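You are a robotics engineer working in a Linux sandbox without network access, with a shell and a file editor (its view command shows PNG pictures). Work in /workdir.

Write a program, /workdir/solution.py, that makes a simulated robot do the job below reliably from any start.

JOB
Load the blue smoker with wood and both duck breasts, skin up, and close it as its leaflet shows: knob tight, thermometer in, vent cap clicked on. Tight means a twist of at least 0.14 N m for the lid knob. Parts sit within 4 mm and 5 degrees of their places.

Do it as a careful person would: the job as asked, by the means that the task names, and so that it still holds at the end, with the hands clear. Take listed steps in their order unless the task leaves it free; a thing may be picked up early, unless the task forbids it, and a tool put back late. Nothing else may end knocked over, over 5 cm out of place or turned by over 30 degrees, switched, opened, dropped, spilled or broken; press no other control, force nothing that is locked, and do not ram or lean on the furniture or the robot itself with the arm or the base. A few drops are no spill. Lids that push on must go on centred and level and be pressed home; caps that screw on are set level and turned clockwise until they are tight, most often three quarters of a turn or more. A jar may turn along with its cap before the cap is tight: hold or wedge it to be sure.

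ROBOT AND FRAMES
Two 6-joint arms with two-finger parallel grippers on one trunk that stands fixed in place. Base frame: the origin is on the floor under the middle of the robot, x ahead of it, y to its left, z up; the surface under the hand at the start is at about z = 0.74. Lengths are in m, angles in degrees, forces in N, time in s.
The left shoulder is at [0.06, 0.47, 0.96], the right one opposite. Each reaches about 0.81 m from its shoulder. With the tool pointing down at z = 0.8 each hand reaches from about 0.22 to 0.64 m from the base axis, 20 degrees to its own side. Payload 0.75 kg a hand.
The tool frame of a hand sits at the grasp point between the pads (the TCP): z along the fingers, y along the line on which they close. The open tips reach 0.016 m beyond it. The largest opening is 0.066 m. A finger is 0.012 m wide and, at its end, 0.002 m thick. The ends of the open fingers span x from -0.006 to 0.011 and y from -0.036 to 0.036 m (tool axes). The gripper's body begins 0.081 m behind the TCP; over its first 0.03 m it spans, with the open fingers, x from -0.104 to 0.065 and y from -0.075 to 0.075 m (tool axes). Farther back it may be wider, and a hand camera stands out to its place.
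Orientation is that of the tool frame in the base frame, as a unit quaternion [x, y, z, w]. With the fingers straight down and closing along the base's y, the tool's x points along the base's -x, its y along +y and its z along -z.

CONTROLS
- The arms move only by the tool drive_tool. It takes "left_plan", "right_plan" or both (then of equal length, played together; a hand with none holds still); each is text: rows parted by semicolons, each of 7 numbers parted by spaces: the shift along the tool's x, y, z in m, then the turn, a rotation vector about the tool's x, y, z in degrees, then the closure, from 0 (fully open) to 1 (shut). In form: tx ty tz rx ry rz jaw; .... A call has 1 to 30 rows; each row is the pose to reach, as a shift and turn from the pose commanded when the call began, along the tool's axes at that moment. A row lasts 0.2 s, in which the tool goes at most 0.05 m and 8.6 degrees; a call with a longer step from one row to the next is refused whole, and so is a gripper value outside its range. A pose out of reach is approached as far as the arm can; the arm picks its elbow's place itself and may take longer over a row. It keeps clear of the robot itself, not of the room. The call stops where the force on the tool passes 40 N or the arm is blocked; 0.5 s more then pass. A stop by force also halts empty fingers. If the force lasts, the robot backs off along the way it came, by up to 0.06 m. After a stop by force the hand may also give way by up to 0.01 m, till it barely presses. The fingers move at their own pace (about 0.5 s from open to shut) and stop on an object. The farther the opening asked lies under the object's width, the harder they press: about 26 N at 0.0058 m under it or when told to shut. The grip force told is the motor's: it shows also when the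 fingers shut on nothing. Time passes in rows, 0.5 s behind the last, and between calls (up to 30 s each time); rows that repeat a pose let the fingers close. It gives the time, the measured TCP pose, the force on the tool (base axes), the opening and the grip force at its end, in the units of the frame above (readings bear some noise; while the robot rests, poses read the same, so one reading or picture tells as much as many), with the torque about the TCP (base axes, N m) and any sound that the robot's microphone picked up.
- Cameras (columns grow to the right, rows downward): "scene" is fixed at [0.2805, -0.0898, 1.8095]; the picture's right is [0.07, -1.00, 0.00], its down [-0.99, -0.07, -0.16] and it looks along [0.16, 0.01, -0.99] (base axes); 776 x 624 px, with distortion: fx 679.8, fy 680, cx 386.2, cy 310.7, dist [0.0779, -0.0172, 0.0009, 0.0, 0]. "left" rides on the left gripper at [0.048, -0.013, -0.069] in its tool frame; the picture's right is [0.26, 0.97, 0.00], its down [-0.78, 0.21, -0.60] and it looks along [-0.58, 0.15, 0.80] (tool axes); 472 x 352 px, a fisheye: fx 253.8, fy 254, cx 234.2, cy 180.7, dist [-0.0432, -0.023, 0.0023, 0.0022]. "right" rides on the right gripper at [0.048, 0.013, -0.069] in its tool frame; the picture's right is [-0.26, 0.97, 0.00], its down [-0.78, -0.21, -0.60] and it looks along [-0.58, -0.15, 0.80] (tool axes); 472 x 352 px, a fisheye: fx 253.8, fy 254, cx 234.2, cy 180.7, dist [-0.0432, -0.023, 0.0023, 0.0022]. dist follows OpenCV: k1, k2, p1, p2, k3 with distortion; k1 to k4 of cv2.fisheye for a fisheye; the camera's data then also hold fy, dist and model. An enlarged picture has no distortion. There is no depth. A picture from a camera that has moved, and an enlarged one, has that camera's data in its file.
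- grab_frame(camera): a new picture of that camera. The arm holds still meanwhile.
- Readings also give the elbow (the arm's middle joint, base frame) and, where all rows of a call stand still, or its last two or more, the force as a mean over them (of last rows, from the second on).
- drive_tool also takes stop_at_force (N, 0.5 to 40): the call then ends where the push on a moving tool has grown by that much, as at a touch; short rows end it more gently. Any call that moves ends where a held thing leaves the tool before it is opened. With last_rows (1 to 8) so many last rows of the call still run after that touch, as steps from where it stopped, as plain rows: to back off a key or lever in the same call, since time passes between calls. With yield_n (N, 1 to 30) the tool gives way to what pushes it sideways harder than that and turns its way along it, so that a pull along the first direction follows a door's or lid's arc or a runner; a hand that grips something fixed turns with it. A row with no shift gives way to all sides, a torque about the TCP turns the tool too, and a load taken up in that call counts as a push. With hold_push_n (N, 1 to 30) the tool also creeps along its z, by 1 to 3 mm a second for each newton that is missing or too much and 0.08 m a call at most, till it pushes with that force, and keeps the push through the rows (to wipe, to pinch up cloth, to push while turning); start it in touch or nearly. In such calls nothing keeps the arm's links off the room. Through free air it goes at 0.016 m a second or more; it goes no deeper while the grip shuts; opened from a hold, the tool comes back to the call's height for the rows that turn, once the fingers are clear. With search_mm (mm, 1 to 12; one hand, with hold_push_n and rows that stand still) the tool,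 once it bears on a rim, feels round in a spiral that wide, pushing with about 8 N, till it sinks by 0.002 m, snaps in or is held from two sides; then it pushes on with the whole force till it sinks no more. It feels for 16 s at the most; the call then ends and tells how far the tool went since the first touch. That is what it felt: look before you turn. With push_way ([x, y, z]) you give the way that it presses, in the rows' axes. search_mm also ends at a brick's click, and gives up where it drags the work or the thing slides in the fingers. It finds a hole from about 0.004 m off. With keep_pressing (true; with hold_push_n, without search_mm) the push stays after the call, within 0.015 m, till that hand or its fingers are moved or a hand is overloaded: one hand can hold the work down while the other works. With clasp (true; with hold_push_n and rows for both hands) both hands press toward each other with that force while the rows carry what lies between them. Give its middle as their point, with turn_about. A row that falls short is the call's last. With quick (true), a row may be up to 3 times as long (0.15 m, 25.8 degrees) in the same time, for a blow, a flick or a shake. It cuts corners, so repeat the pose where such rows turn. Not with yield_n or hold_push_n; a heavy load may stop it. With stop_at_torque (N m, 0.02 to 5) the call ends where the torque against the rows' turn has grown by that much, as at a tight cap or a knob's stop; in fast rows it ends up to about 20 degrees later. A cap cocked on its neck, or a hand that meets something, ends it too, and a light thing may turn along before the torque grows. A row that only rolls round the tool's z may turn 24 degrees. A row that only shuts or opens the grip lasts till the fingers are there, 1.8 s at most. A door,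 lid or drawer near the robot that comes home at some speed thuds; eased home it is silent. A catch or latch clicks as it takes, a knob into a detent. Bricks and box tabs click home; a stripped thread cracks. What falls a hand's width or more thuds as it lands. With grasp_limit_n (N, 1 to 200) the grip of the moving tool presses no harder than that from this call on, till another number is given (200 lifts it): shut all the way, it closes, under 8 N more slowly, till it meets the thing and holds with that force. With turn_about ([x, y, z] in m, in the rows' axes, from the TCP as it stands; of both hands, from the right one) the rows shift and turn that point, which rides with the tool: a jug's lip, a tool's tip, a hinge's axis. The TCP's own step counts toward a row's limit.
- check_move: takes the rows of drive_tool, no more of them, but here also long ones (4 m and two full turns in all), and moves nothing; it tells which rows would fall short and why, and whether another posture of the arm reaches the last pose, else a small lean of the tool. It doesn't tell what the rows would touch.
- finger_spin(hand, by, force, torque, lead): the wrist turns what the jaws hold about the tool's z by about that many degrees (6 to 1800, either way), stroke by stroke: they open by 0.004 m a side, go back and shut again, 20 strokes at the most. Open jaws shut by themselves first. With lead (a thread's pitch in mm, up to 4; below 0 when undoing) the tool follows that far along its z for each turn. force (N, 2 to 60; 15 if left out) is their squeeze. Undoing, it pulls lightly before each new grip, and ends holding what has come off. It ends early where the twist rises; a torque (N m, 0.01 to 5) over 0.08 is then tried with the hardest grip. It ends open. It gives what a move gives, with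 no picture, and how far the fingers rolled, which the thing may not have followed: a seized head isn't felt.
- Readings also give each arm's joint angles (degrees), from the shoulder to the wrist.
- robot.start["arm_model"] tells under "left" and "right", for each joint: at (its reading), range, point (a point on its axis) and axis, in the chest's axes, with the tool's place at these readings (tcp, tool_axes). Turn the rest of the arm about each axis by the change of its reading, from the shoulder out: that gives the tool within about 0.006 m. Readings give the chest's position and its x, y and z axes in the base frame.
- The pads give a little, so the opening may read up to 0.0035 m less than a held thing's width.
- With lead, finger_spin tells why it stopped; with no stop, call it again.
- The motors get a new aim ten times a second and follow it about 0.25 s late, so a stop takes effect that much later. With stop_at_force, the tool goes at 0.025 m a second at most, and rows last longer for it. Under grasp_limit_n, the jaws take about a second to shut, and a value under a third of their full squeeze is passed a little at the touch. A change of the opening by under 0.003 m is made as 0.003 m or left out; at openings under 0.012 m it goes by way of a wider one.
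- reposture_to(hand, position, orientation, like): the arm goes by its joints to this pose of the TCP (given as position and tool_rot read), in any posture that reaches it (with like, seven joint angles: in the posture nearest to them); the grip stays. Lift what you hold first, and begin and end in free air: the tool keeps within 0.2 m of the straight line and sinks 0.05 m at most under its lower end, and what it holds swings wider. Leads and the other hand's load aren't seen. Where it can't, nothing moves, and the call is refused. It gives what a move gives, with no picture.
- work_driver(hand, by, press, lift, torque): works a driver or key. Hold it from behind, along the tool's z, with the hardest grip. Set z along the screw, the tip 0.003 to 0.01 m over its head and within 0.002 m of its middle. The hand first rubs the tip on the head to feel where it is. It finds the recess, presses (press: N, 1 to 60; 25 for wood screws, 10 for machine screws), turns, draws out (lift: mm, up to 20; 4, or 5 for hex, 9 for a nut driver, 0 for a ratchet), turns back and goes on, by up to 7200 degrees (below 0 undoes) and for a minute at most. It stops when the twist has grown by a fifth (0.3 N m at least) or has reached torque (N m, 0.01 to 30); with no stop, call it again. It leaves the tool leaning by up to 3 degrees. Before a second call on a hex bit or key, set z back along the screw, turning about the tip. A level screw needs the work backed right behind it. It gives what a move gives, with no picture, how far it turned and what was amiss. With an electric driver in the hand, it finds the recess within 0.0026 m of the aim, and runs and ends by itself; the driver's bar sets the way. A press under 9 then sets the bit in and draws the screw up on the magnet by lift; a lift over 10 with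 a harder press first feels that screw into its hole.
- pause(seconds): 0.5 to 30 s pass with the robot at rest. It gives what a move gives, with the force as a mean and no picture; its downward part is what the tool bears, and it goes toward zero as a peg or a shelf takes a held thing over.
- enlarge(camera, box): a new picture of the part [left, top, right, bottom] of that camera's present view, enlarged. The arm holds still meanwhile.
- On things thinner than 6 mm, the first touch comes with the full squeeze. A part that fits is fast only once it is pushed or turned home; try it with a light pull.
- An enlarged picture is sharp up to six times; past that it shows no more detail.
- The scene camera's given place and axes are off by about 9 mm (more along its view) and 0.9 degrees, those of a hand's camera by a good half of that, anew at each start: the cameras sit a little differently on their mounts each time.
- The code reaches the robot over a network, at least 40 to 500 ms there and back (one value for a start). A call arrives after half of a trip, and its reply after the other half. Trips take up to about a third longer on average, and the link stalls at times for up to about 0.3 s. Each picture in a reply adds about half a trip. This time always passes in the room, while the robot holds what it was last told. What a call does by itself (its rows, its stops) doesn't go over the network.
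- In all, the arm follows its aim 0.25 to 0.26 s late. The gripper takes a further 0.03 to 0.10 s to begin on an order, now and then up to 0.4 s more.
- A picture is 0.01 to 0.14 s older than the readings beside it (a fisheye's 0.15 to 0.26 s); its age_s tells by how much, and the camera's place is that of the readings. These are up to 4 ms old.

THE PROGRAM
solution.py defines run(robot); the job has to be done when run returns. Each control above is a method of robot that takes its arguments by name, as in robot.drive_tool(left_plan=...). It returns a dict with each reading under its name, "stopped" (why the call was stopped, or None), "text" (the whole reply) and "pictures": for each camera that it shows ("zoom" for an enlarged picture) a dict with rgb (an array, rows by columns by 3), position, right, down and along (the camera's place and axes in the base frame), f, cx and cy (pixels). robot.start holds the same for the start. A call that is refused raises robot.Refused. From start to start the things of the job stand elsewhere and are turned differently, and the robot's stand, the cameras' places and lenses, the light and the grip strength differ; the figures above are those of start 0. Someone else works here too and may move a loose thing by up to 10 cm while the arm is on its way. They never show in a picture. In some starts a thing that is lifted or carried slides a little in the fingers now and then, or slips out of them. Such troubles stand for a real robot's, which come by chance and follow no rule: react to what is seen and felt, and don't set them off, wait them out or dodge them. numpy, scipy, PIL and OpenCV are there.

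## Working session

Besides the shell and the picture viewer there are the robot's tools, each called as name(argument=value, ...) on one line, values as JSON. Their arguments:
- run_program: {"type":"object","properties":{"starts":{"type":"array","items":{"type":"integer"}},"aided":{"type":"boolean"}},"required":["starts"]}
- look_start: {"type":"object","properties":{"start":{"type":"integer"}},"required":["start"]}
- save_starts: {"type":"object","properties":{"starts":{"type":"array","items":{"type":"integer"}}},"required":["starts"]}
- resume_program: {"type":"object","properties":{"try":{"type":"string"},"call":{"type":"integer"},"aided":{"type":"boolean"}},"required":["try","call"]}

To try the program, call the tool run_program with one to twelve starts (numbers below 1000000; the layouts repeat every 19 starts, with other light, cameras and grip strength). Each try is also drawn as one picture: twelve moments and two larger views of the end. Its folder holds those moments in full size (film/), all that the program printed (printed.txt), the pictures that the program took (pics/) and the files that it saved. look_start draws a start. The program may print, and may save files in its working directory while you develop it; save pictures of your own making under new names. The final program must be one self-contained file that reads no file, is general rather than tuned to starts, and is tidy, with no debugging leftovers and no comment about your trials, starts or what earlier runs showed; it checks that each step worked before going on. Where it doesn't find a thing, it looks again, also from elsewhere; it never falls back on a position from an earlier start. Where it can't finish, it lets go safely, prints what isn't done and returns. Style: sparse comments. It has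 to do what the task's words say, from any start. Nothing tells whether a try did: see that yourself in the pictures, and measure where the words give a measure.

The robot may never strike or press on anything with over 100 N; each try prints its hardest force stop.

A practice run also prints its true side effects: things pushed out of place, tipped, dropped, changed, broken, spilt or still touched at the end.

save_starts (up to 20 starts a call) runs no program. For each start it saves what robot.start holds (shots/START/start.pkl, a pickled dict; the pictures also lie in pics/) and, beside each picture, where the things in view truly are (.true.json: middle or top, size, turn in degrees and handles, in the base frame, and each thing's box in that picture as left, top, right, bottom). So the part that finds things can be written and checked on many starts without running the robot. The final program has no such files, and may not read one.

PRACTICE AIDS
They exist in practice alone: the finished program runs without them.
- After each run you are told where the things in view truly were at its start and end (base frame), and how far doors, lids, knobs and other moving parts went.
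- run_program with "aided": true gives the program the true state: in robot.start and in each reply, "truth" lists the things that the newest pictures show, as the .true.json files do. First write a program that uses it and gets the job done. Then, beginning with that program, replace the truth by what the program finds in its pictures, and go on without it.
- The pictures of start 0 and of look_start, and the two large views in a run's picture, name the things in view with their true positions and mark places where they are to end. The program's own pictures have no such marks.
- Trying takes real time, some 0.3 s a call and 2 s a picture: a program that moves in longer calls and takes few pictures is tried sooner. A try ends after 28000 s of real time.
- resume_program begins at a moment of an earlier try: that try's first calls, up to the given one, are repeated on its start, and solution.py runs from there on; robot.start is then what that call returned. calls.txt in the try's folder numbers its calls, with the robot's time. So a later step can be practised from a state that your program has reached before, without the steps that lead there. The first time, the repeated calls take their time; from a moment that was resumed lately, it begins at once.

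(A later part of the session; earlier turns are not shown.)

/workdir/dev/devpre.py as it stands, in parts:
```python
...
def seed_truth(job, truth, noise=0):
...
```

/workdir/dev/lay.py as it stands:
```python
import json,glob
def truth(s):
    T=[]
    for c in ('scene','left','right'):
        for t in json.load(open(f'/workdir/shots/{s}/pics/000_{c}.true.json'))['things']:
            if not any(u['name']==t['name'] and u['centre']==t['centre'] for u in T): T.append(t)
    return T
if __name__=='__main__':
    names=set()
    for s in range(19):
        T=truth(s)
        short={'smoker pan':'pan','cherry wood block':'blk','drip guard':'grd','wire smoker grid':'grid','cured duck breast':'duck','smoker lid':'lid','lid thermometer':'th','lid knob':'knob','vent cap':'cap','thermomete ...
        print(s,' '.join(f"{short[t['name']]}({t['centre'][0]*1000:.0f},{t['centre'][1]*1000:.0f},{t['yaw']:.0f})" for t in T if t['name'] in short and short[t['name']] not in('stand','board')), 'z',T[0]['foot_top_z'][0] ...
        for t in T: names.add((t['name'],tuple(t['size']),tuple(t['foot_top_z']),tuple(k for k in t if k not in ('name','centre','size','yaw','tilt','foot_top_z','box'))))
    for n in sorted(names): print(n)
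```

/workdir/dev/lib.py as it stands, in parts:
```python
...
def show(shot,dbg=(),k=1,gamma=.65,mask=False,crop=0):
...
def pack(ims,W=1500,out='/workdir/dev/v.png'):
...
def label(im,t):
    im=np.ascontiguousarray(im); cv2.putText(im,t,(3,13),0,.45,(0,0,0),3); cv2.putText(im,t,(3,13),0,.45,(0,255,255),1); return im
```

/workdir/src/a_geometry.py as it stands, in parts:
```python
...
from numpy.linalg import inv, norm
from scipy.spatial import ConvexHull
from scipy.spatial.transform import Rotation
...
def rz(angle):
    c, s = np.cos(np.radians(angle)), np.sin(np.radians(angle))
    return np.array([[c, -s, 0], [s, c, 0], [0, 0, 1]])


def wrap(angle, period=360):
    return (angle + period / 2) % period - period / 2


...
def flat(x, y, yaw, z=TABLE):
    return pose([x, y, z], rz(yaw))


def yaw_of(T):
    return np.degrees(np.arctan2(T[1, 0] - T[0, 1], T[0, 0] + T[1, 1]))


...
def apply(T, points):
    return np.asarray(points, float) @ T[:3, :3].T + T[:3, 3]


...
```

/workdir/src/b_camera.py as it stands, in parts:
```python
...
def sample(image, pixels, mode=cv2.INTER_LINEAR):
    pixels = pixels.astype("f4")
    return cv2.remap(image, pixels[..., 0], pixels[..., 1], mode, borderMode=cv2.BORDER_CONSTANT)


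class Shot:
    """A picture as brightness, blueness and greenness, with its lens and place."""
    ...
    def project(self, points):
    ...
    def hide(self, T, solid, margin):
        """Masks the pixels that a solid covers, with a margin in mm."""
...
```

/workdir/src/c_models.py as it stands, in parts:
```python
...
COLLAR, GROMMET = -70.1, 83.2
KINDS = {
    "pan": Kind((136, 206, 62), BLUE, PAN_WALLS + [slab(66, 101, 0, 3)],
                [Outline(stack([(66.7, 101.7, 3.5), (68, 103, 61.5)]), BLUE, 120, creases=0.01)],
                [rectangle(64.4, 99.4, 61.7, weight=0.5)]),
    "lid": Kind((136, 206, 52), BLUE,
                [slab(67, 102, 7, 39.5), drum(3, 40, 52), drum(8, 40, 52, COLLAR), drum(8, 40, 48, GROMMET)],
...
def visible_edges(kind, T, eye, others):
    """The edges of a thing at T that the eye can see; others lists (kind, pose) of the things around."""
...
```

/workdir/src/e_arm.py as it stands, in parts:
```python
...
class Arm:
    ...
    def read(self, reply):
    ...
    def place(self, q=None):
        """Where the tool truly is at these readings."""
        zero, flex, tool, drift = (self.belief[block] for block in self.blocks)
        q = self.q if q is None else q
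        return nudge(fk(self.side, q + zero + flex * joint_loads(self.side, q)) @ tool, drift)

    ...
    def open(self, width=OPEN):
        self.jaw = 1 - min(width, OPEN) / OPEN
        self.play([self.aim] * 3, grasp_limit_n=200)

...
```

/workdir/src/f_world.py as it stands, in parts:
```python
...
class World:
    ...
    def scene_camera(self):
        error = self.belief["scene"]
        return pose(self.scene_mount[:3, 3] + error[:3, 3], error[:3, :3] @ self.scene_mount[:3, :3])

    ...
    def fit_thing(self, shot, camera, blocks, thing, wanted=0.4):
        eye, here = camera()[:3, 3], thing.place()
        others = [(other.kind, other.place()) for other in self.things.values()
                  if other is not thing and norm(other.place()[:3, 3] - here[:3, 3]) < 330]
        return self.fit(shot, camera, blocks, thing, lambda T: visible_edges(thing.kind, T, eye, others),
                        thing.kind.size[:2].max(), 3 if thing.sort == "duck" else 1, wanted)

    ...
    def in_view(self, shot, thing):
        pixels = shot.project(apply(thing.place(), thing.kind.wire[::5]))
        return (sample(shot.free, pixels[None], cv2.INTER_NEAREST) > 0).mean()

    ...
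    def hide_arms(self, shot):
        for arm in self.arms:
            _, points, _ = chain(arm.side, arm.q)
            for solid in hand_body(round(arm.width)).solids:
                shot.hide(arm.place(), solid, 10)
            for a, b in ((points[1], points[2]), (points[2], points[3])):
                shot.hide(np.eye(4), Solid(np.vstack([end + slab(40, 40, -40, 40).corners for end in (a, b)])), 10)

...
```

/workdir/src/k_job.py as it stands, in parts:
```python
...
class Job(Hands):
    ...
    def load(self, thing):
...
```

View /workdir/dev/v.png

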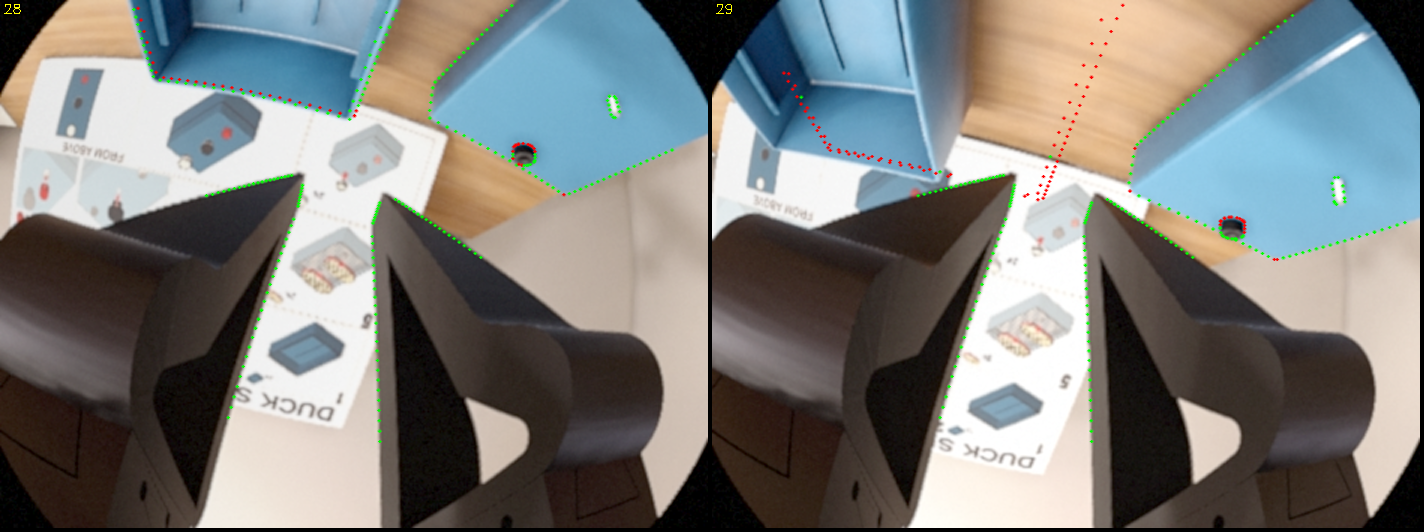

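save_starts(starts=[19,20,21,22,23,24,25,26,27,28,29,30,31,32,33,34,35,36,37,38])

```text
shots/19: start.pkl, pics/000_scene.true.json, pics/000_right.true.json, pics/000_left.true.json
shots/20: start.pkl, pics/000_scene.true.json, pics/000_right.true.json, pics/000_left.true.json
shots/21: start.pkl, pics/000_scene.true.json, pics/000_right.true.json, pics/000_left.true.json
shots/22: start.pkl, pics/000_scene.true.json, pics/000_right.true.json, pics/000_left.true.json
shots/23: start.pkl, pics/000_scene.true.json, pics/000_right.true.json, pics/000_left.true.json
shots/24: start.pkl, pics/000_scene.true.json, pics/000_right.true.json, pics/000_left.true.json
shots/25: start.pkl, pics/000_scene.true.json, pics/000_right.true.json, pics/000_left.true.json
shots/26: start.pkl, pics/000_scene.true.json, pics/000_right.true.json, pics/000_left.true.json
shots/27: start.pkl, pics/000_scene.true.json, pics/000_right.true.json, pics/000_left.true.json
shots/28: start.pkl, pics/000_scene.true.json, pics/000_right.true.json, pics/000_left.true.json
shots/29: start.pkl, pics/000_scene.true.json, pics/000_right.true.json, pics/000_left.true.json
shots/30: start.pkl, pics/000_scene.true.json, pics/000_right.true.json, pics/000_left.true.json
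shots/31: start.pkl, pics/000_scene.true.json, pics/000_right.true.json, pics/000_left.true.json
shots/32: start.pkl, pics/000_scene.true.json, pics/000_right.true.json, pics/000_left.true.json
shots/33: start.pkl, pics/000_scene.true.json, pics/000_right.true.json, pics/000_left.true.json
shots/34: start.pkl, pics/000_scene.true.json, pics/000_right.true.json, pics/000_left.true.json
shots/35: start.pkl, pics/000_scene.true.json, pics/000_right.true.json, pics/000_left.true.json
shots/36: start.pkl, pics/000_scene.true.json, pics/000_right.true.json, pics/000_left.true.json
shots/37: start.pkl, pics/000_scene.true.json, pics/000_right.true.json, pics/000_left.true.json
shots/38: start.pkl, pics/000_scene.true.json, pics/000_right.true.json, pics/000_left.true.json
```

save_starts(starts=[39,40,41,42,43,44,45,46,47,48,49,50,51,52,53,54,55,56,57,58])

```text
shots/39: start.pkl, pics/000_scene.true.json, pics/000_right.true.json, pics/000_left.true.json
shots/40: start.pkl, pics/000_scene.true.json, pics/000_right.true.json, pics/000_left.true.json
shots/41: start.pkl, pics/000_scene.true.json, pics/000_right.true.json, pics/000_left.true.json
shots/42: start.pkl, pics/000_scene.true.json, pics/000_right.true.json, pics/000_left.true.json
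shots/43: start.pkl, pics/000_scene.true.json, pics/000_right.true.json, pics/000_left.true.json
shots/44: start.pkl, pics/000_scene.true.json, pics/000_right.true.json, pics/000_left.true.json
shots/45: start.pkl, pics/000_scene.true.json, pics/000_right.true.json, pics/000_left.true.json
shots/46: start.pkl, pics/000_scene.true.json, pics/000_right.true.json, pics/000_left.true.json
shots/47: start.pkl, pics/000_scene.true.json, pics/000_right.true.json, pics/000_left.true.json
shots/48: start.pkl, pics/000_scene.true.json, pics/000_right.true.json, pics/000_left.true.json
shots/49: start.pkl, pics/000_scene.true.json, pics/000_right.true.json, pics/000_left.true.json
shots/50: start.pkl, pics/000_scene.true.json, pics/000_right.true.json, pics/000_left.true.json
shots/51: start.pkl, pics/000_scene.true.json, pics/000_right.true.json, pics/000_left.true.json
shots/52: start.pkl, pics/000_scene.true.json, pics/000_right.true.json, pics/000_left.true.json
shots/53: start.pkl, pics/000_scene.true.json, pics/000_right.true.json, pics/000_left.true.json
shots/54: start.pkl, pics/000_scene.true.json, pics/000_right.true.json, pics/000_left.true.json
shots/55: start.pkl, pics/000_scene.true.json, pics/000_right.true.json, pics/000_left.true.json
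shots/56: start.pkl, pics/000_scene.true.json, pics/000_right.true.json, pics/000_left.true.json
shots/57: start.pkl, pics/000_scene.true.json, pics/000_right.true.json, pics/000_left.true.json
shots/58: start.pkl, pics/000_scene.true.json, pics/000_right.true.json, pics/000_left.true.json
```

```bash
cd /workdir
cd dev; cat > t1.py <<'E'
from lib import *
from lay import truth
ims=[]
for st in (6,15,21,25,28,34,44,53):
    s=Shot(pickle.load(open(f'/workdir/shots/{st}/start.pkl','rb'))['pictures']['scene'])
    x,y=np.mgrid[780:150:-3,520:-620:-3]; u=s.project(np.dstack([x,y,np.full(x.shape,750.)]))
    ims.append(label(sample(s.lens['rgb'][:,:,::-1].copy(),u),str(st)))
pack(ims,1600)
E
python3 t1.py
```

```text
(no output)
```

View /workdir/dev/v.png

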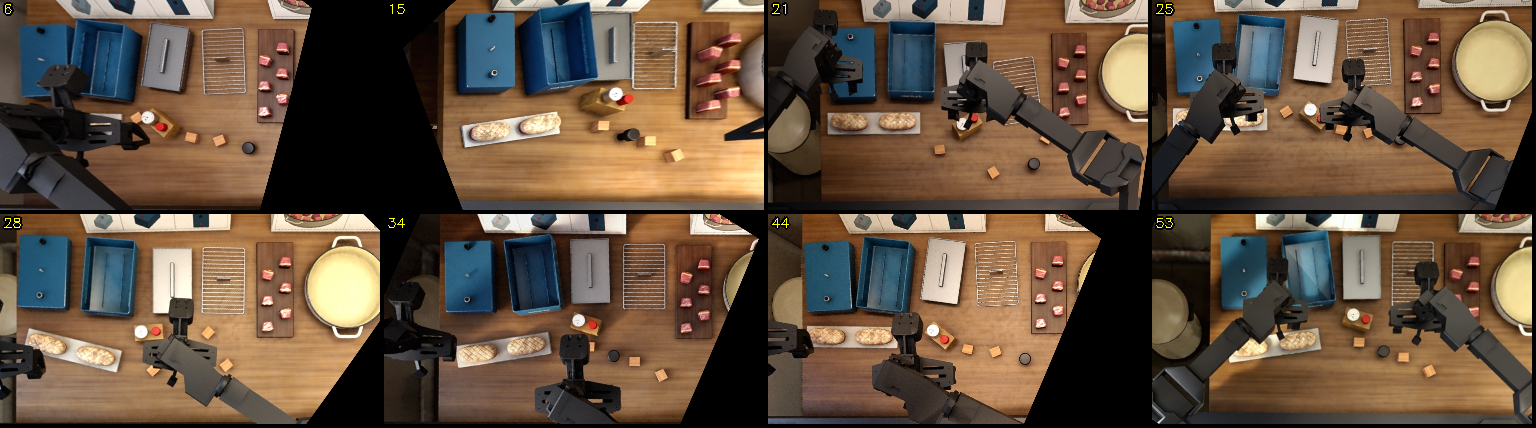

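```bash
cd /workdir/dev; cat > t2.py <<'E'
from lib import *
exec(open('/workdir/dev/devpre.py').read()); trace=lambda *a:None
from lay import truth
np.set_printoptions(precision=2)
class R: pass
S={}; cams=[]
for st in range(59):
    r=R(); r.start=pickle.load(open(f'/workdir/shots/{st}/start.pkl','rb')); j=World(r); seed_truth(j,truth(st%19)); s=j.overview
    out=[n for n,t in j.things.items() if j.in_view(s,t)<.9]; cams.append(s.T[:3,3]); 
    if out: print(st,s.T[:3,3].round(),out)
    j.hide_arms(s); eye=s.T[:3,3]
    # rough scene correction
    for n in ('lid','pan','guard'): j.fit_thing(s,j.scene_camera,['scene'],j.things[n],.3)
    s.T=j.scene_camera()
    x,y=np.mgrid[230:520:4,-400:200:4]; u=s.project(np.dstack([x,y,np.full(x.shape,740.)])); ok=sample(s.free,u,cv2.INTER_NEAREST)>0; tt=sample(s.tones,u)[ok]; med=np.median(tt,0)
    S.setdefault('median',[]).append(med); S.setdefault('wood10',[]).append(np.percentile(tt,20,axis=0)-med); S.setdefault('wood90',[]).append(np.percentile(tt,80,axis=0)-med)
    for n,t in j.things.items():
        a,b,h=t.kind.size; h={'guard':26.5,'lid':40,'pan':55}.get(t.sort,h); f=.25 if a<60 else .33
        P=np.array([[i*a*f,k*b*f,h] for i in(-1,-.5,.5,1) for k in(-1,-.5,.5,1)])
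        if t.sort=='board': P=np.array([[i,k,8] for i in(-5,0,5) for k in(-20,0,20)])
        if t.sort=='stand': P=np.array([[i,k,40] for i in(4,6) for k in(-14,14)])
        u=s.project(apply(t.place(),P))[None]
        if sample(s.free,u,cv2.INTER_NEAREST).all(): S.setdefault(t.sort,[]).append(np.median(sample(s.tones,u)[0],0)-med)
for k,v in S.items(): v=np.array(v); print(k,len(v),'mean',v.mean(0),'sd',v.std(0),'min',v.min(0),'max',v.max(0))
c=np.array(cams); print(c.min(0),c.max(0),np.sort(c[:,2]).round()[:6],np.sort(c[:,1]).round()[[0,1,2,3,-4,-3,-2,-1]])
E
python3 t2.py
```

```text
Traceback (most recent call last):
  File "/workdir/dev/t2.py", line 13, in <module>
    for n in ('lid','pan','guard'): j.fit_thing(s,j.scene_camera,['scene'],j.things[n],.3)
                                    ~~~~~~~~~~~^^^^^^^^^^^^^^^^^^^^^^^^^^^^^^^^^^^^^^^^^^^
  File "/workdir/src/f_world.py", line 62, in fit_thing
    return self.fit(shot, camera, blocks, thing, lambda T: visible_edges(thing.kind, T, eye, others),
           ~~~~~~~~^^^^^^^^^^^^^^^^^^^^^^^^^^^^^^^^^^^^^^^^^^^^^^^^^^^^^^^^^^^^^^^^^^^^^^^^^^^^^^^^^^
  File "/workdir/src/f_world.py", line 52, in fit
    trace("  fit", subject.name, "ok" if good else "BAD", round(share, 2), count, step, "sd", np.sqrt(np.diag(spread))) if count or subject.name == self.focus else 0  # DEV
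    ^^^^^
NameError: name 'trace' is not defined. Did you forget to import 'trace'?
```

```bash
cd /workdir/dev; cat >> lib.py <<'E'
exec(open('/workdir/dev/devpre.py').read())
VERB=[0]
def trace(*a):
    if VERB[0]: print(*a)
def keep(shot): pass
World.focus=None
class R: pass
def start_world(st,cls=None):
    r=R(); r.start=pickle.load(open(f'/workdir/shots/{st}/start.pkl','rb')); return (cls or World)(r)
E
sed -i "/^exec(open('\/workdir\/dev\/devpre.py')/d; /^trace=lambda/d; /^class R: pass/d" t2.py dry.py; python3 t2.py
```

```text
median 59 mean [ 2.97 -0.3  -0.02] sd [0.08 0.04 0.01] min [ 2.8  -0.42 -0.06] max [ 3.19 -0.19  0.01]
wood10 59 mean [-0.1  -0.03 -0.01] sd [0.03 0.01 0.01] min [-0.24 -0.08 -0.03] max [-0.05 -0.01 -0.  ]
wood90 59 mean [0.07 0.04 0.01] sd [0.03 0.03 0.  ] min [0.03 0.01 0.  ] max [0.16 0.18 0.03]
pan 41 mean [-0.17  0.54  0.04] sd [0.16 0.15 0.02] min [-0.5   0.3  -0.03] max [0.12 0.97 0.08]
block 98 mean [ 0.17 -0.05  0.01] sd [0.05 0.06 0.02] min [ 0.07 -0.13 -0.02] max [0.36 0.23 0.09]
grid 25 mean [-0.01  0.02 -0.  ] sd [0.06 0.04 0.01] min [-0.11 -0.05 -0.02] max [0.12 0.1  0.01]
duck 43 mean [0.19 0.08 0.03] sd [0.08 0.05 0.01] min [-0.03 -0.01 -0.  ] max [0.4  0.19 0.08]
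guard 43 mean [0.22 0.26 0.01] sd [0.07 0.03 0.01] min [0.02 0.2  0.  ] max [0.34 0.31 0.04]
thermometer 40 mean [0.34 0.28 0.02] sd [0.06 0.04 0.02] min [ 0.14  0.19 -0.01] max [0.45 0.35 0.08]
knob 35 mean [-0.19  0.23  0.  ] sd [0.07 0.03 0.01] min [-0.32  0.17 -0.02] max [-0.03  0.3   0.02]
cap 38 mean [-0.02 -0.35 -0.35] sd [0.04 0.07 0.05] min [-0.1  -0.55 -0.48] max [ 0.05 -0.24 -0.26]
stand 42 mean [ 0.02 -0.05  0.  ] sd [0.06 0.08 0.06] min [-0.22 -0.37 -0.24] max [0.14 0.15 0.03]
board 26 mean [0.21 0.21 0.02] sd [0.08 0.04 0.01] min [-0.08  0.13 -0.  ] max [0.48 0.31 0.06]
lid 27 mean [-0.17  0.69  0.08] sd [0.09 0.06 0.02] min [-0.29  0.55  0.03] max [0.15 0.77 0.13]
[ -92.5 -709.9 1338.5] [ 332.8  733.2 2143.3] [1338. 1342. 1384. 1518. 1712. 1733.] [-710. -680. -550. -297.  319.  352.  366.  733.]
```

```bash
cd /workdir; cat > src/g_survey.py <<'E'


# ---------------------------------------------------------------- finding the things

# Mean and spread of a colour, as tones less those of the table.
COLOURS = {"wood": ((-0.03, 0, 0), (0.22, 0.09, 0.04)), "blue": ((-0.17, 0.65, 0.05), (0.4, 0.25, 0.12)),
           "steel": ((0.2, 0.25, 0.01), (0.2, 0.08, 0.06)), "black": ((-0.25, 0.25, 0), (0.17, 0.12, 0.06)),
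           "red": ((-0.02, -0.35, -0.35), (0.2, 0.2, 0.14)), "skin": ((0.19, 0.07, 0.03), (0.14, 0.08, 0.05)),
           "cherry": ((0.17, -0.05, 0.01), (0.11, 0.08, 0.05)), "wires": ((0, 0.04, 0), (0.2, 0.12, 0.06))}


def patch(x, y, z, a, b):
    return np.array([[x + i * a, y + k * b, z] for i in (-1, 0, 1) for k in (-1, 0, 1)])


PATCHES = {
    "pan": [("blue", patch(0, 0, 60, 52, 87))],
    "lid": [("blue", patch(0, 0, 40, 55, 45)), ("black", patch(0, GROMMET, 46, 2, 2))],
    "guard": [("steel", patch(0, 0, 27, 42, 78))], "grid": [("wires", patch(0, 0, 2, 45, 78))],
    "block": [("cherry", patch(0, 0, 17, 8, 7))], "duck": [("skin", patch(0, 0, 24, 30, 8))],
    "knob": [("black", patch(0, 0, 28, 8, 8))], "cap": [("red", patch(0, 0, 17, 4, 4))],
    "thermometer": [("steel", patch(0, 0, 53, 7, 7))], "stand": [("wood", patch(6, 0, 40, 1, 16))],
    "board": [("steel", np.vstack([patch(0, 0, 8, 6, 24), patch(0, 0, 8, 134, 27)]))],
}
ROUND = ("knob", "cap", "thermometer")
RIDERS = {"thermometer": (-18, 0, 0, 6), "cap": (22, 0, 0, 40)}
ORIGIN, CELLS, PITCH = np.array([50, -720]), (400, 680), 2


class TopView:
    """A picture redrawn from above on a level plane."""

    def __init__(self, shot, z):
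        self.eye, self.z = shot.T[:3, 3], z
        x, y = np.indices(CELLS) * PITCH + ORIGIN[:, None, None]
        pixels = shot.project(np.dstack([x, y, np.full(CELLS, z)]))
        self.free = sample(shot.free, pixels, cv2.INTER_NEAREST) > 0
        self.tones = sample(shot.tones, pixels)
        table = self.free & (abs(x - 375) < 145) & (abs(y + 100) < 330) & (self.tones[..., 1] < -0.12)
        self.tones -= np.median(self.tones[table], 0) if table.any() else 0

    def likeness(self, colour):
        mean, spread = COLOURS[colour]
        return (np.exp(-0.5 * (((self.tones - mean) / spread) ** 2).sum(2)) * self.free).astype("f4")

    def edge_maps(self):
        """The strength of edges for eight directions of their normal."""
        gx, gy = np.gradient(self.tones, axis=(0, 1))
        sizes = [norm(gx * np.cos(a) + gy * np.sin(a), axis=2) for a in np.arange(8) * np.pi / 8]
        sizes = [np.maximum(0, sizes[k] - 0.7 * sizes[(k + 4) % 8]) for k in range(8)]
        return [np.where(self.free, cv2.GaussianBlur(cv2.dilate(size / (size + 0.03), np.ones((2, 2))), (0, 0), 0.8),
                         0.2).astype("f4") for size in sizes]

    def cells(self, points):
        points = self.eye + (points - self.eye) * (self.z - self.eye[2]) / (points[:, 2:] - self.eye[2])
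        return (points[:, :2] - ORIGIN) / PITCH


def search(shot, sort, z, patches):
    """The poses at which a picture looks most like a thing standing at height z, with their scores."""
    kind, found = KINDS[sort], []
    view = TopView(shot, z + 0.6 * kind.size[2])
    edges, colours = view.edge_maps(), [view.likeness(colour) for colour, _ in patches]
    half = int(np.clip((view.eye[2] - z) / 16, 20, 60))
    whole = len(patches) > 1
    yaws = [0] if sort in ROUND else np.arange(0, 360 if whole else 180, np.clip(800 // kind.size[:2].max(), 4, 10))

    def mean_at(maps, cells, weights):
        total = np.zeros((2 * half, 2 * half), "f4")
        for image, (i, k), weight in zip(maps, np.rint(cells).astype(int) - half, weights):
            if 0 <= i <= CELLS[0] - 2 * half and 0 <= k <= CELLS[1] - 2 * half:
                total += weight * image[i:i + 2 * half, k:k + 2 * half]
        return total / (np.sum(weights) + 1e-9)

    for x, y in itertools.product(np.arange(190, 700, 2 * half * PITCH), np.arange(-560, 500, 2 * half * PITCH)):
        middle = np.array([x, y]) + half * PITCH
        for yaw in yaws:
            T = flat(*middle, yaw, z)
            score = 1.0
            for image, (_, points) in zip(colours, patches):
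                score = score * (0.05 + mean_at([image] * len(points), view.cells(apply(T, points)), [1] * len(points)))
            if score.max() < 0.25 ** len(patches):
                continue
            rows = visible_edges(kind, T, view.eye, [])
            points = apply(T, rows[:, :3])
            cells = view.cells(points)
            tangent = view.cells(points + rows[:, 3:6] @ T[:3, :3].T) - cells
            bins = (np.rint(np.arctan2(tangent[:, 1], tangent[:, 0]) * 8 / np.pi).astype(int) + 4) % 8
            score = np.sqrt(score) * mean_at([edges[k] for k in bins], cells, rows[:, 12])
            for _ in range(4):
                i, k = np.unravel_index(score.argmax(), score.shape)
                found.append((score[i, k], flat(x + i * PITCH, y + k * PITCH, yaw, z)))
                score[max(0, i - 8):i + 9, max(0, k - 8):k + 9] = 0
    best = []
    for score, T in sorted(found, key=lambda item: -item[0])[:600]:
        if T[0, 3] < 720 and all(norm((T - U)[:2, 3]) > 0.6 * kind.size[:2].min() for _, U in best):
            best.append((score, T))
    return best[:6]
E
cd dev; cat > t3.py <<'E'
from lib import *
from lay import truth
res={}
for st in map(int,sys.argv[1:]) if sys.argv[1:] else range(59):
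    j=start_world(st); seed_truth(j,truth(st%19)); s=j.overview; j.hide_arms(s)
    for n in ('lid','pan','guard'): j.fit_thing(s,j.scene_camera,['scene'],j.things[n],.3)
    s.T=j.scene_camera(); vis={n:j.in_view(s,t) for n,t in j.things.items()}
    for sort in ('lid','pan','guard','grid','stand','duck','board','knob','block'):
        ts=[t for t in j.things.values() if t.sort==sort]; P=PATCHES[sort]; t0=time.time()
        if sort=='stand': P=P+[(c,apply(flat(*RIDERS[n]),p)) for n in RIDERS for c,p in PATCHES[n]]
        c=search(s,sort,748 if sort=='duck' else 740,P); dt=time.time()-t0
        false=[sc for sc,T in c if all(norm((T-t.place())[:2,3])>25 for t in ts)]; f=max(false+[0.01])
        for t in ts:
            if vis[t.name]>.9:
                m=[(sc,T) for sc,T in c if norm((T-t.place())[:2,3])<25]
                sc,T=m[0] if m else (0,np.eye(4)); d=norm((T-t.place())[:2,3]); dy=abs(wrap(yaw_of(T)-yaw_of(t.place()),{'lid':360,'stand':360,'block':90,'knob':1}.get(sort,180)))
                res.setdefault(sort,[]).append((sc,f,d,dy,dt))
                if sc<f*1.15 or d>7 or dy>7: print(st,t.name,'%.2f false %.2f d %.0f yaw %.0f'%(sc,f,d,dy),[T[:2,3] for x,T in c if x==f])
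            if sort not in('duck','block'):
                for so in t.kind.solids if sort not in('board',) else []: s.hide(t.place(),so,-0+0) if 0 else 0
        if sort=='lid':
            s0=s.free.copy()
            for so in ts[0].kind.solids: s.hide(ts[0].place(),so,0)
        if sort=='pan': s.free=s0
for k,v in res.items(): v=np.array(v); print(k,len(v),'score min/med %.2f %.2f false med/max %.2f %.2f d %.1f yaw %.1f t %.1f'%(v[:,0].min(),np.median(v[:,0]),np.median(v[:,1]),v[:,1].max(),np.median(v[:,2]),np.median(v[:,3]),v[:,4].mean()))
E
(timeout 560 python3 t3.py $(seq 0 29) > o1.txt &  timeout 560 python3 t3.py $(seq 30 58) > o2.txt; wait); cat o1.txt o2.txt
```

```text
0 block 1 0.29 false 0.43 d 5 yaw 1 [array([336., -54.])]
1 block 1 0.69 false 0.36 d 2 yaw 9 [array([ 390., -100.])]
2 block 1 0.61 false 0.35 d 3 yaw 9 [array([ 604., -386.])]
3 lid 0.64 false 0.26 d 15 yaw 180 [array([574., 338.])]
4 lid 0.43 false 0.29 d 9 yaw 180 [array([584.,  66.])]
4 pan 0.65 false 0.26 d 18 yaw 1 [array([666.,  28.])]
4 block 2 0.61 false 0.40 d 3 yaw 8 [array([ 480., -240.])]
5 lid 0.51 false 0.35 d 12 yaw 179 [array([572., 118.])]
6 block 1 0.67 false 0.36 d 2 yaw 10 [array([ 604., -268.])]
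7 lid 0.52 false 0.34 d 10 yaw 178 [array([626.,  80.])]
7 block 2 0.28 false 0.32 d 1 yaw 1 [array([ 606., -378.])]
9 pan 0.63 false 0.27 d 11 yaw 2 [array([508., 132.])]
9 duck 1 0.52 false 0.45 d 6 yaw 3 [array([374., 262.])]
11 lid 0.52 false 0.31 d 14 yaw 179 [array([584.,  60.])]
12 block 1 0.67 false 0.32 d 4 yaw 9 [array([446.,   0.])]
13 duck 1 0.55 false 0.39 d 8 yaw 4 [array([386., 310.])]
15 lid 0.50 false 0.26 d 17 yaw 179 [array([566.,  26.])]
15 guard 0.45 false 0.43 d 11 yaw 4 [array([ 624., -194.])]
15 block 1 0.33 false 0.30 d 24 yaw 10 [array([ 380., -202.])]
15 block 3 0.33 false 0.30 d 23 yaw 7 [array([ 380., -202.])]
17 lid 0.39 false 0.38 d 17 yaw 179 [array([602., 100.])]
17 pan 0.66 false 0.40 d 11 yaw 2 [array([646.,  12.])]
20 lid 0.43 false 0.25 d 17 yaw 179 [array([570.,  74.])]
20 block 1 0.62 false 0.34 d 5 yaw 9 [array([ 554., -306.])]
21 block 1 0.67 false 0.35 d 3 yaw 9 [array([432., 162.])]
22 lid 0.46 false 0.25 d 12 yaw 180 [array([618.,  76.])]
23 lid 0.35 false 0.33 d 15 yaw 176 [array([584.,  64.])]
23 stand 0.17 false 0.11 d 8 yaw 15 [array([ 624., -224.])]
24 duck 2 0.43 false 0.30 d 16 yaw 6 [array([ 600., -470.])]
24 block 1 0.00 false 0.22 d 358 yaw 20 [array([206.,  72.])]
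24 block 3 0.00 false 0.22 d 320 yaw 24 [array([206.,  72.])]
27 pan 0.62 false 0.33 d 12 yaw 1 [array([ 600., -162.])]
28 lid 0.46 false 0.40 d 11 yaw 180 [array([584., 184.])]
28 pan 0.64 false 0.36 d 18 yaw 2 [array([642., 118.])]
28 grid 0.70 false 0.38 d 7 yaw 1 [array([ 502., -200.])]
29 lid 0.52 false 0.44 d 10 yaw 180 [array([570., 188.])]
pan 20 score min/med 0.43 0.65 false med/max 0.27 0.40 d 4.0 yaw 0.9 t 0.8
grid 10 score min/med 0.65 0.70 false med/max 0.40 0.57 d 3.9 yaw 1.0 t 3.1
duck 23 score min/med 0.43 0.63 false med/max 0.45 0.58 d 4.1 yaw 1.0 t 0.4
block 48 score min/med 0.00 0.66 false med/max 0.34 0.43 d 3.2 yaw 4.5 t 0.3
guard 17 score min/med 0.45 0.74 false med/max 0.32 0.44 d 2.2 yaw 1.4 t 1.0
stand 10 score min/med 0.17 0.42 false med/max 0.10 0.25 d 3.4 yaw 3.5 t 0.6
knob 16 score min/med 0.59 0.78 false med/max 0.30 0.41 d 3.0 yaw 0.0 t 0.1
lid 12 score min/med 0.35 0.48 false med/max 0.32 0.44 d 12.9 yaw 179.2 t 2.1
board 5 score min/med 0.64 0.71 false med/max 0.42 0.49 d 2.2 yaw 1.0 t 1.1
30 lid 0.48 false 0.34 d 14 yaw 179 [array([570.,  62.])]
30 duck 2 0.63 false 0.56 d 3 yaw 5 [array([ 614., -262.])]
31 block 1 0.66 false 0.33 d 4 yaw 9 [array([ 494., -334.])]
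34 lid 0.42 false 0.31 d 13 yaw 179 [array([642.,  72.])]
34 pan 0.68 false 0.36 d 8 yaw 2 [array([644., -86.])]
38 lid 0.57 false 0.26 d 15 yaw 178 [array([568., -36.])]
38 pan 0.58 false 0.38 d 11 yaw 2 [array([668., -24.])]
39 lid 0.44 false 0.45 d 13 yaw 177 [array([594.,  72.])]
39 block 1 0.64 false 0.35 d 2 yaw 9 [array([ 392., -102.])]
40 lid 0.52 false 0.37 d 4 yaw 178 [array([602.,  90.])]
40 block 2 0.33 false 0.33 d 4 yaw 0 [array([ 440., -100.])]
41 lid 0.55 false 0.22 d 13 yaw 180 [array([572., 336.])]
42 lid 0.52 false 0.31 d 14 yaw 180 [array([588.,  68.])]
42 pan 0.66 false 0.23 d 12 yaw 1 [array([646., -82.])]
42 block 2 0.68 false 0.46 d 1 yaw 8 [array([420., -78.])]
44 lid 0.53 false 0.39 d 11 yaw 179 [array([586., 202.])]
44 block 1 0.64 false 0.35 d 3 yaw 10 [array([424., 346.])]
45 grid 0.68 false 0.38 d 7 yaw 1 [array([418., -60.])]
46 lid 0.63 false 0.27 d 16 yaw 179 [array([564., -52.])]
49 duck 1 0.45 false 0.55 d 9 yaw 8 [array([ 524., -264.])]
49 duck 2 0.00 false 0.55 d 423 yaw 89 [array([ 524., -264.])]
50 duck 2 0.66 false 0.54 d 3 yaw 9 [array([ 556., -158.])]
54 lid 0.63 false 0.23 d 15 yaw 180 [array([638., 172.])]
55 lid 0.44 false 0.37 d 10 yaw 179 [array([642.,  88.])]
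57 lid 0.52 false 0.23 d 16 yaw 179 [array([564., 226.])]
57 pan 0.56 false 0.29 d 9 yaw 2 [array([ 616., -162.])]
58 lid 0.38 false 0.38 d 16 yaw 178 [array([566.,  66.])]
58 pan 0.45 false 0.43 d 8 yaw 3 [array([576., -56.])]
58 block 1 0.64 false 0.36 d 2 yaw 9 [array([388., -86.])]
lid 14 score min/med 0.38 0.52 false med/max 0.31 0.45 d 13.3 yaw 178.9 t 2.0
pan 16 score min/med 0.45 0.67 false med/max 0.28 0.43 d 3.9 yaw 1.3 t 0.7
grid 15 score min/med 0.63 0.67 false med/max 0.40 0.48 d 3.6 yaw 1.0 t 2.8
duck 22 score min/med 0.00 0.64 false med/max 0.45 0.56 d 3.9 yaw 4.0 t 0.5
block 46 score min/med 0.33 0.64 false med/max 0.35 0.46 d 2.2 yaw 3.0 t 0.3
guard 22 score min/med 0.65 0.75 false med/max 0.34 0.56 d 1.8 yaw 1.3 t 1.0
stand 15 score min/med 0.26 0.51 false med/max 0.10 0.22 d 2.2 yaw 2.0 t 0.5
knob 19 score min/med 0.54 0.78 false med/max 0.35 0.51 d 2.0 yaw 0.0 t 0.1
board 5 score min/med 0.56 0.66 false med/max 0.41 0.46 d 2.0 yaw 2.0 t 1.0
```

```bash
cd /workdir/dev; cat > t4.py <<'E'
from lib import *
from lay import truth
np.set_printoptions(precision=2)
ims=[];G=[];C=[]
for st in range(59):
    j=start_world(st); seed_truth(j,truth(st%19)); s=j.overview; j.hide_arms(s)
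    for n in ('lid','pan','guard'): j.fit_thing(s,j.scene_camera,['scene'],j.things[n],.3)
    s.T=j.scene_camera(); v=TopView(s,770); L=j.things['lid']
    if j.in_view(s,L)>.9:
        for o,y,z in((G,GROMMET,46),(C,COLLAR,50)):
            c=np.rint(v.cells(apply(L.place(),patch(0,y,z,3,3)))).astype(int); o.append(v.tones[c[:,0],c[:,1]].mean(0))
    if st in (24,49,15,40):
        im=show(s,(),1,gamma=1,mask=True)
        for t in j.things.values():
            if t.sort in('block','duck'): cv2.circle(im,tuple(int(v) for v in s.project(t.place()[:3,3]+[0,0,17])),2,(0,255,0),-1)
        ims.append(label(im[100:500],str(st)))
for o in G,C: o=np.array(o); print(o.mean(0),o.std(0),o.min(0),o.max(0))
print(np.sort(np.array(C)[:,0]-np.array(G)[:,0])[:4])
pack(ims,1600)
E
python3 t4.py
```

```text
[-0.93  0.28  0.01] [0.1  0.06 0.02] [-1.04  0.16 -0.03] [-0.61  0.4   0.06]
[-0.31  0.26  0.01] [0.16 0.05 0.01] [-0.58  0.19 -0.02] [-0.    0.37  0.03]
[0.22 0.36 0.43 0.46]
```

View /workdir/dev/v.png

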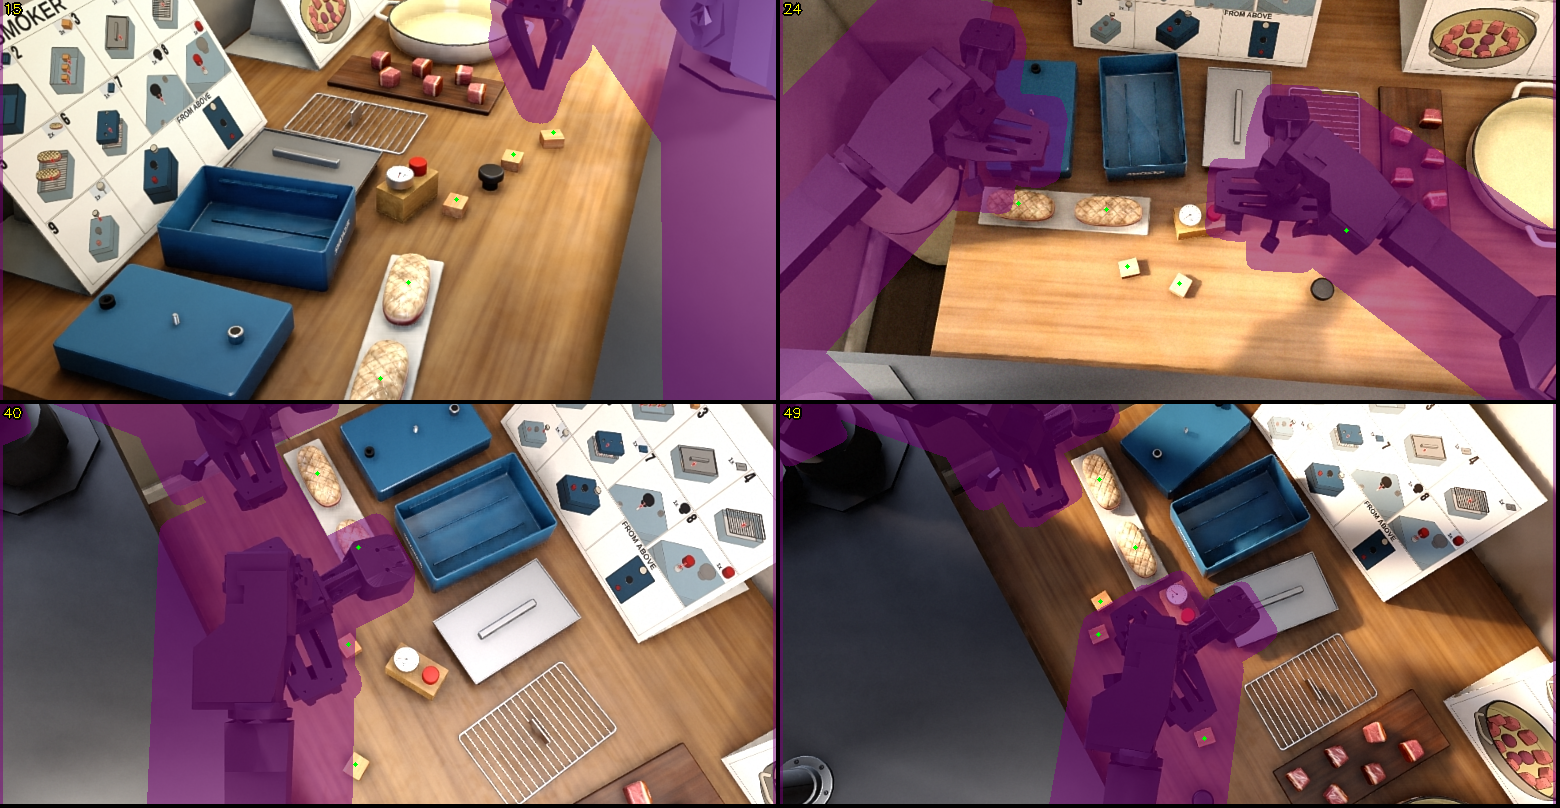

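```bash
cd /workdir; python3 - <<'E'
p='src/g_survey.py'; s=open(p).read()
a=s.index('# Mean and spread'); b=s.index('class TopView')
s=s[:a]+'''# Mean and spread of a colour, as tones less those of the table, and what any other colour counts.
COLOURS = {"wood": ((0, 0, 0), (0.4, 0.12, 0.045), 0.05), "blue": ((-0.17, 0.65, 0.05), (0.4, 0.25, 0.12), 0.02),
           "steel": ((0.2, 0.25, 0.01), (0.3, 0.1, 0.06), 0.05), "black": ((-0.25, 0.25, 0), (0.25, 0.12, 0.06), 0.05),
           "rubber": ((-0.95, 0.28, 0), (0.3, 0.15, 0.08), 0.05), "red": ((0, -0.35, -0.35), (0.3, 0.22, 0.15), 0.05),
           "skin": ((0.19, 0.06, 0.03), (0.3, 0.11, 0.05), 0.1), "cherry": ((0.17, 0, 0.01), (0.11, 0.1, 0.05), 0.35)}


def patch(x, y, z, a, b):
    return np.array([[x + i * a, y + k * b, z] for i in (-1, 0, 1) for k in (-1, 0, 1)])


AROUND = "wood", np.array([34 * rz(a)[:, 0] for a in range(0, 360, 30)])
PATCHES = {
    "pan": [("blue", patch(0, 0, 60, 52, 87))],
    "lid": [("blue", patch(0, 0, 40, 55, 45)), ("rubber", patch(0, GROMMET, 46, 2, 2))],
    "guard": [("steel", patch(0, 0, 27, 42, 78))], "grid": [("wood", patch(0, 0, 2, 45, 78))],
    "block": [("cherry", patch(0, 0, 17, 8, 7)), AROUND], "duck": [("skin", patch(0, 0, 24, 30, 8))],
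    "knob": [("black", patch(0, 0, 28, 8, 8)), AROUND], "cap": [("red", patch(0, 0, 17, 4, 4))],
    "thermometer": [("steel", patch(0, 0, 53, 7, 7))], "stand": [("wood", patch(6, 0, 40, 1, 16))],
    "board": [("steel", np.vstack([patch(0, 0, 8, 6, 24), patch(0, 0, 8, 134, 27)]))],
}
SYMMETRY = {"knob": 1, "cap": 1, "thermometer": 1, "lid": 360, "stand": 360}
ON_STAND = {"thermometer": flat(-18, 0, 0, 6), "cap": flat(22, 0, 0, 40)}
ORIGIN, CELLS, PITCH = np.array([50, -720]), (400, 680), 2


'''+s[b:]
s=s.replace('''        mean, spread = COLOURS[colour]
        return (np.exp(-0.5 * (((self.tones - mean) / spread) ** 2).sum(2)) * self.free).astype("f4")
''','''        mean, spread, least = COLOURS[colour]
        tones = self.tones - mean
        if colour == "cherry":
            tones[..., 0] -= cv2.resize(median_filter(self.tones[::4, ::4, 0], 9), CELLS[::-1])
        return (least + (1 - least) * np.exp(-0.5 * ((tones / spread) ** 2).sum(2)) * self.free).astype("f4")
''')
s=s.replace('''    whole = len(patches) > 1
    yaws = [0] if sort in ROUND else np.arange(0, 360 if whole else 180, np.clip(800 // kind.size[:2].max(), 4, 10))
''','''    yaws = np.arange(0, SYMMETRY.get(sort, 180), np.clip(800 // kind.size[:2].max(), 4, 10))
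''')
s=s.replace("score = score * (0.05 + mean_at([image] * len(points), view.cells(apply(T, points)), [1] * len(points)))","score = score * mean_at([image] * len(points), view.cells(apply(T, points)), [1] * len(points))")
s=s.replace("if score.max() < 0.25 ** len(patches):","if score.max() < 0.15:")
open(p,'w').write(s)
p='src/a_geometry.py'; s=open(p).read()
s=s.replace("from scipy.spatial import ConvexHull","from scipy.ndimage import median_filter\nfrom scipy.spatial import ConvexHull")
open(p,'w').write(s)
p='dev/t3.py'; s=open(p).read()
s=s.replace("P+[(c,apply(flat(*RIDERS[n]),p)) for n in RIDERS for c,p in PATCHES[n]]","P+[(c,apply(ON_STAND[n],p)) for n in ON_STAND for c,p in PATCHES[n]]")
a=s.index("            if sort not in('duck','block'):"); b=s.index("for k,v in res")
s=s[:a]+'''        if sort not in ('board','block'):
            for t in ts:
                if sort!='duck' or 0:
                    for so in t.kind.solids: s.hide(t.place(),so,0)
'''+s[b:]
s=s.replace("d>7 or dy>7","d>13 or dy>12")
open(p,'w').write(s)
E
cd dev; (timeout 560 python3 t3.py $(seq 0 29) > o1.txt &  timeout 560 python3 t3.py $(seq 30 58) > o2.txt; wait); cat o1.txt o2.txt
```

```text
4 pan 0.63 false 0.25 d 18 yaw 1 [array([666.,  28.])]
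7 block 2 0.42 false 0.46 d 1 yaw 1 [array([ 528., -376.])]
9 duck 1 0.58 false 0.45 d 15 yaw 4 [array([372., 260.])]
15 guard 0.41 false 0.46 d 9 yaw 4 [array([ 624., -194.])]
24 duck 2 0.57 false 0.41 d 14 yaw 6 [array([436., 194.])]
28 pan 0.62 false 0.35 d 18 yaw 2 [array([642., 118.])]
pan 20 score min/med 0.41 0.63 false med/max 0.26 0.39 d 4.4 yaw 0.9 t 1.1
grid 10 score min/med 0.62 0.69 false med/max 0.40 0.56 d 3.6 yaw 1.0 t 3.7
duck 23 score min/med 0.56 0.67 false med/max 0.47 0.58 d 3.6 yaw 1.0 t 0.6
block 48 score min/med 0.33 0.60 false med/max 0.36 0.46 d 3.0 yaw 3.0 t 0.5
guard 17 score min/med 0.41 0.75 false med/max 0.33 0.46 d 2.2 yaw 1.4 t 1.5
stand 10 score min/med 0.22 0.47 false med/max 0.05 0.08 d 2.8 yaw 3.5 t 0.3
knob 16 score min/med 0.56 0.76 false med/max 0.22 0.33 d 2.6 yaw 0.0 t 0.1
lid 12 score min/med 0.50 0.67 false med/max 0.24 0.32 d 1.9 yaw 0.6 t 1.0
board 5 score min/med 0.67 0.70 false med/max 0.43 0.51 d 2.2 yaw 1.0 t 1.6
30 pan 0.65 false 0.38 d 17 yaw 1 [array([646.,   6.])]
39 block 1 0.39 false 0.38 d 2 yaw 19 [array([ 448., -372.])]
40 block 2 0.46 false 0.45 d 2 yaw 0 [array([ 492., -426.])]
53 block 3 0.53 false 0.28 d 4 yaw 13 [array([388.,  44.])]
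58 pan 0.43 false 0.41 d 8 yaw 3 [array([576., -56.])]
lid 14 score min/med 0.50 0.67 false med/max 0.26 0.37 d 2.0 yaw 0.9 t 1.0
pan 16 score min/med 0.43 0.65 false med/max 0.27 0.41 d 4.5 yaw 1.3 t 1.0
grid 15 score min/med 0.64 0.68 false med/max 0.39 0.50 d 2.8 yaw 1.0 t 3.3
duck 22 score min/med 0.48 0.66 false med/max 0.45 0.55 d 3.4 yaw 3.0 t 0.5
block 46 score min/med 0.39 0.61 false med/max 0.38 0.46 d 2.9 yaw 3.0 t 0.4
guard 22 score min/med 0.54 0.76 false med/max 0.33 0.40 d 1.8 yaw 1.3 t 1.5
stand 15 score min/med 0.31 0.55 false med/max 0.06 0.13 d 2.2 yaw 2.0 t 0.3
knob 19 score min/med 0.64 0.75 false med/max 0.22 0.31 d 2.2 yaw 0.0 t 0.1
board 5 score min/med 0.56 0.67 false med/max 0.36 0.45 d 2.0 yaw 2.0 t 1.4
```

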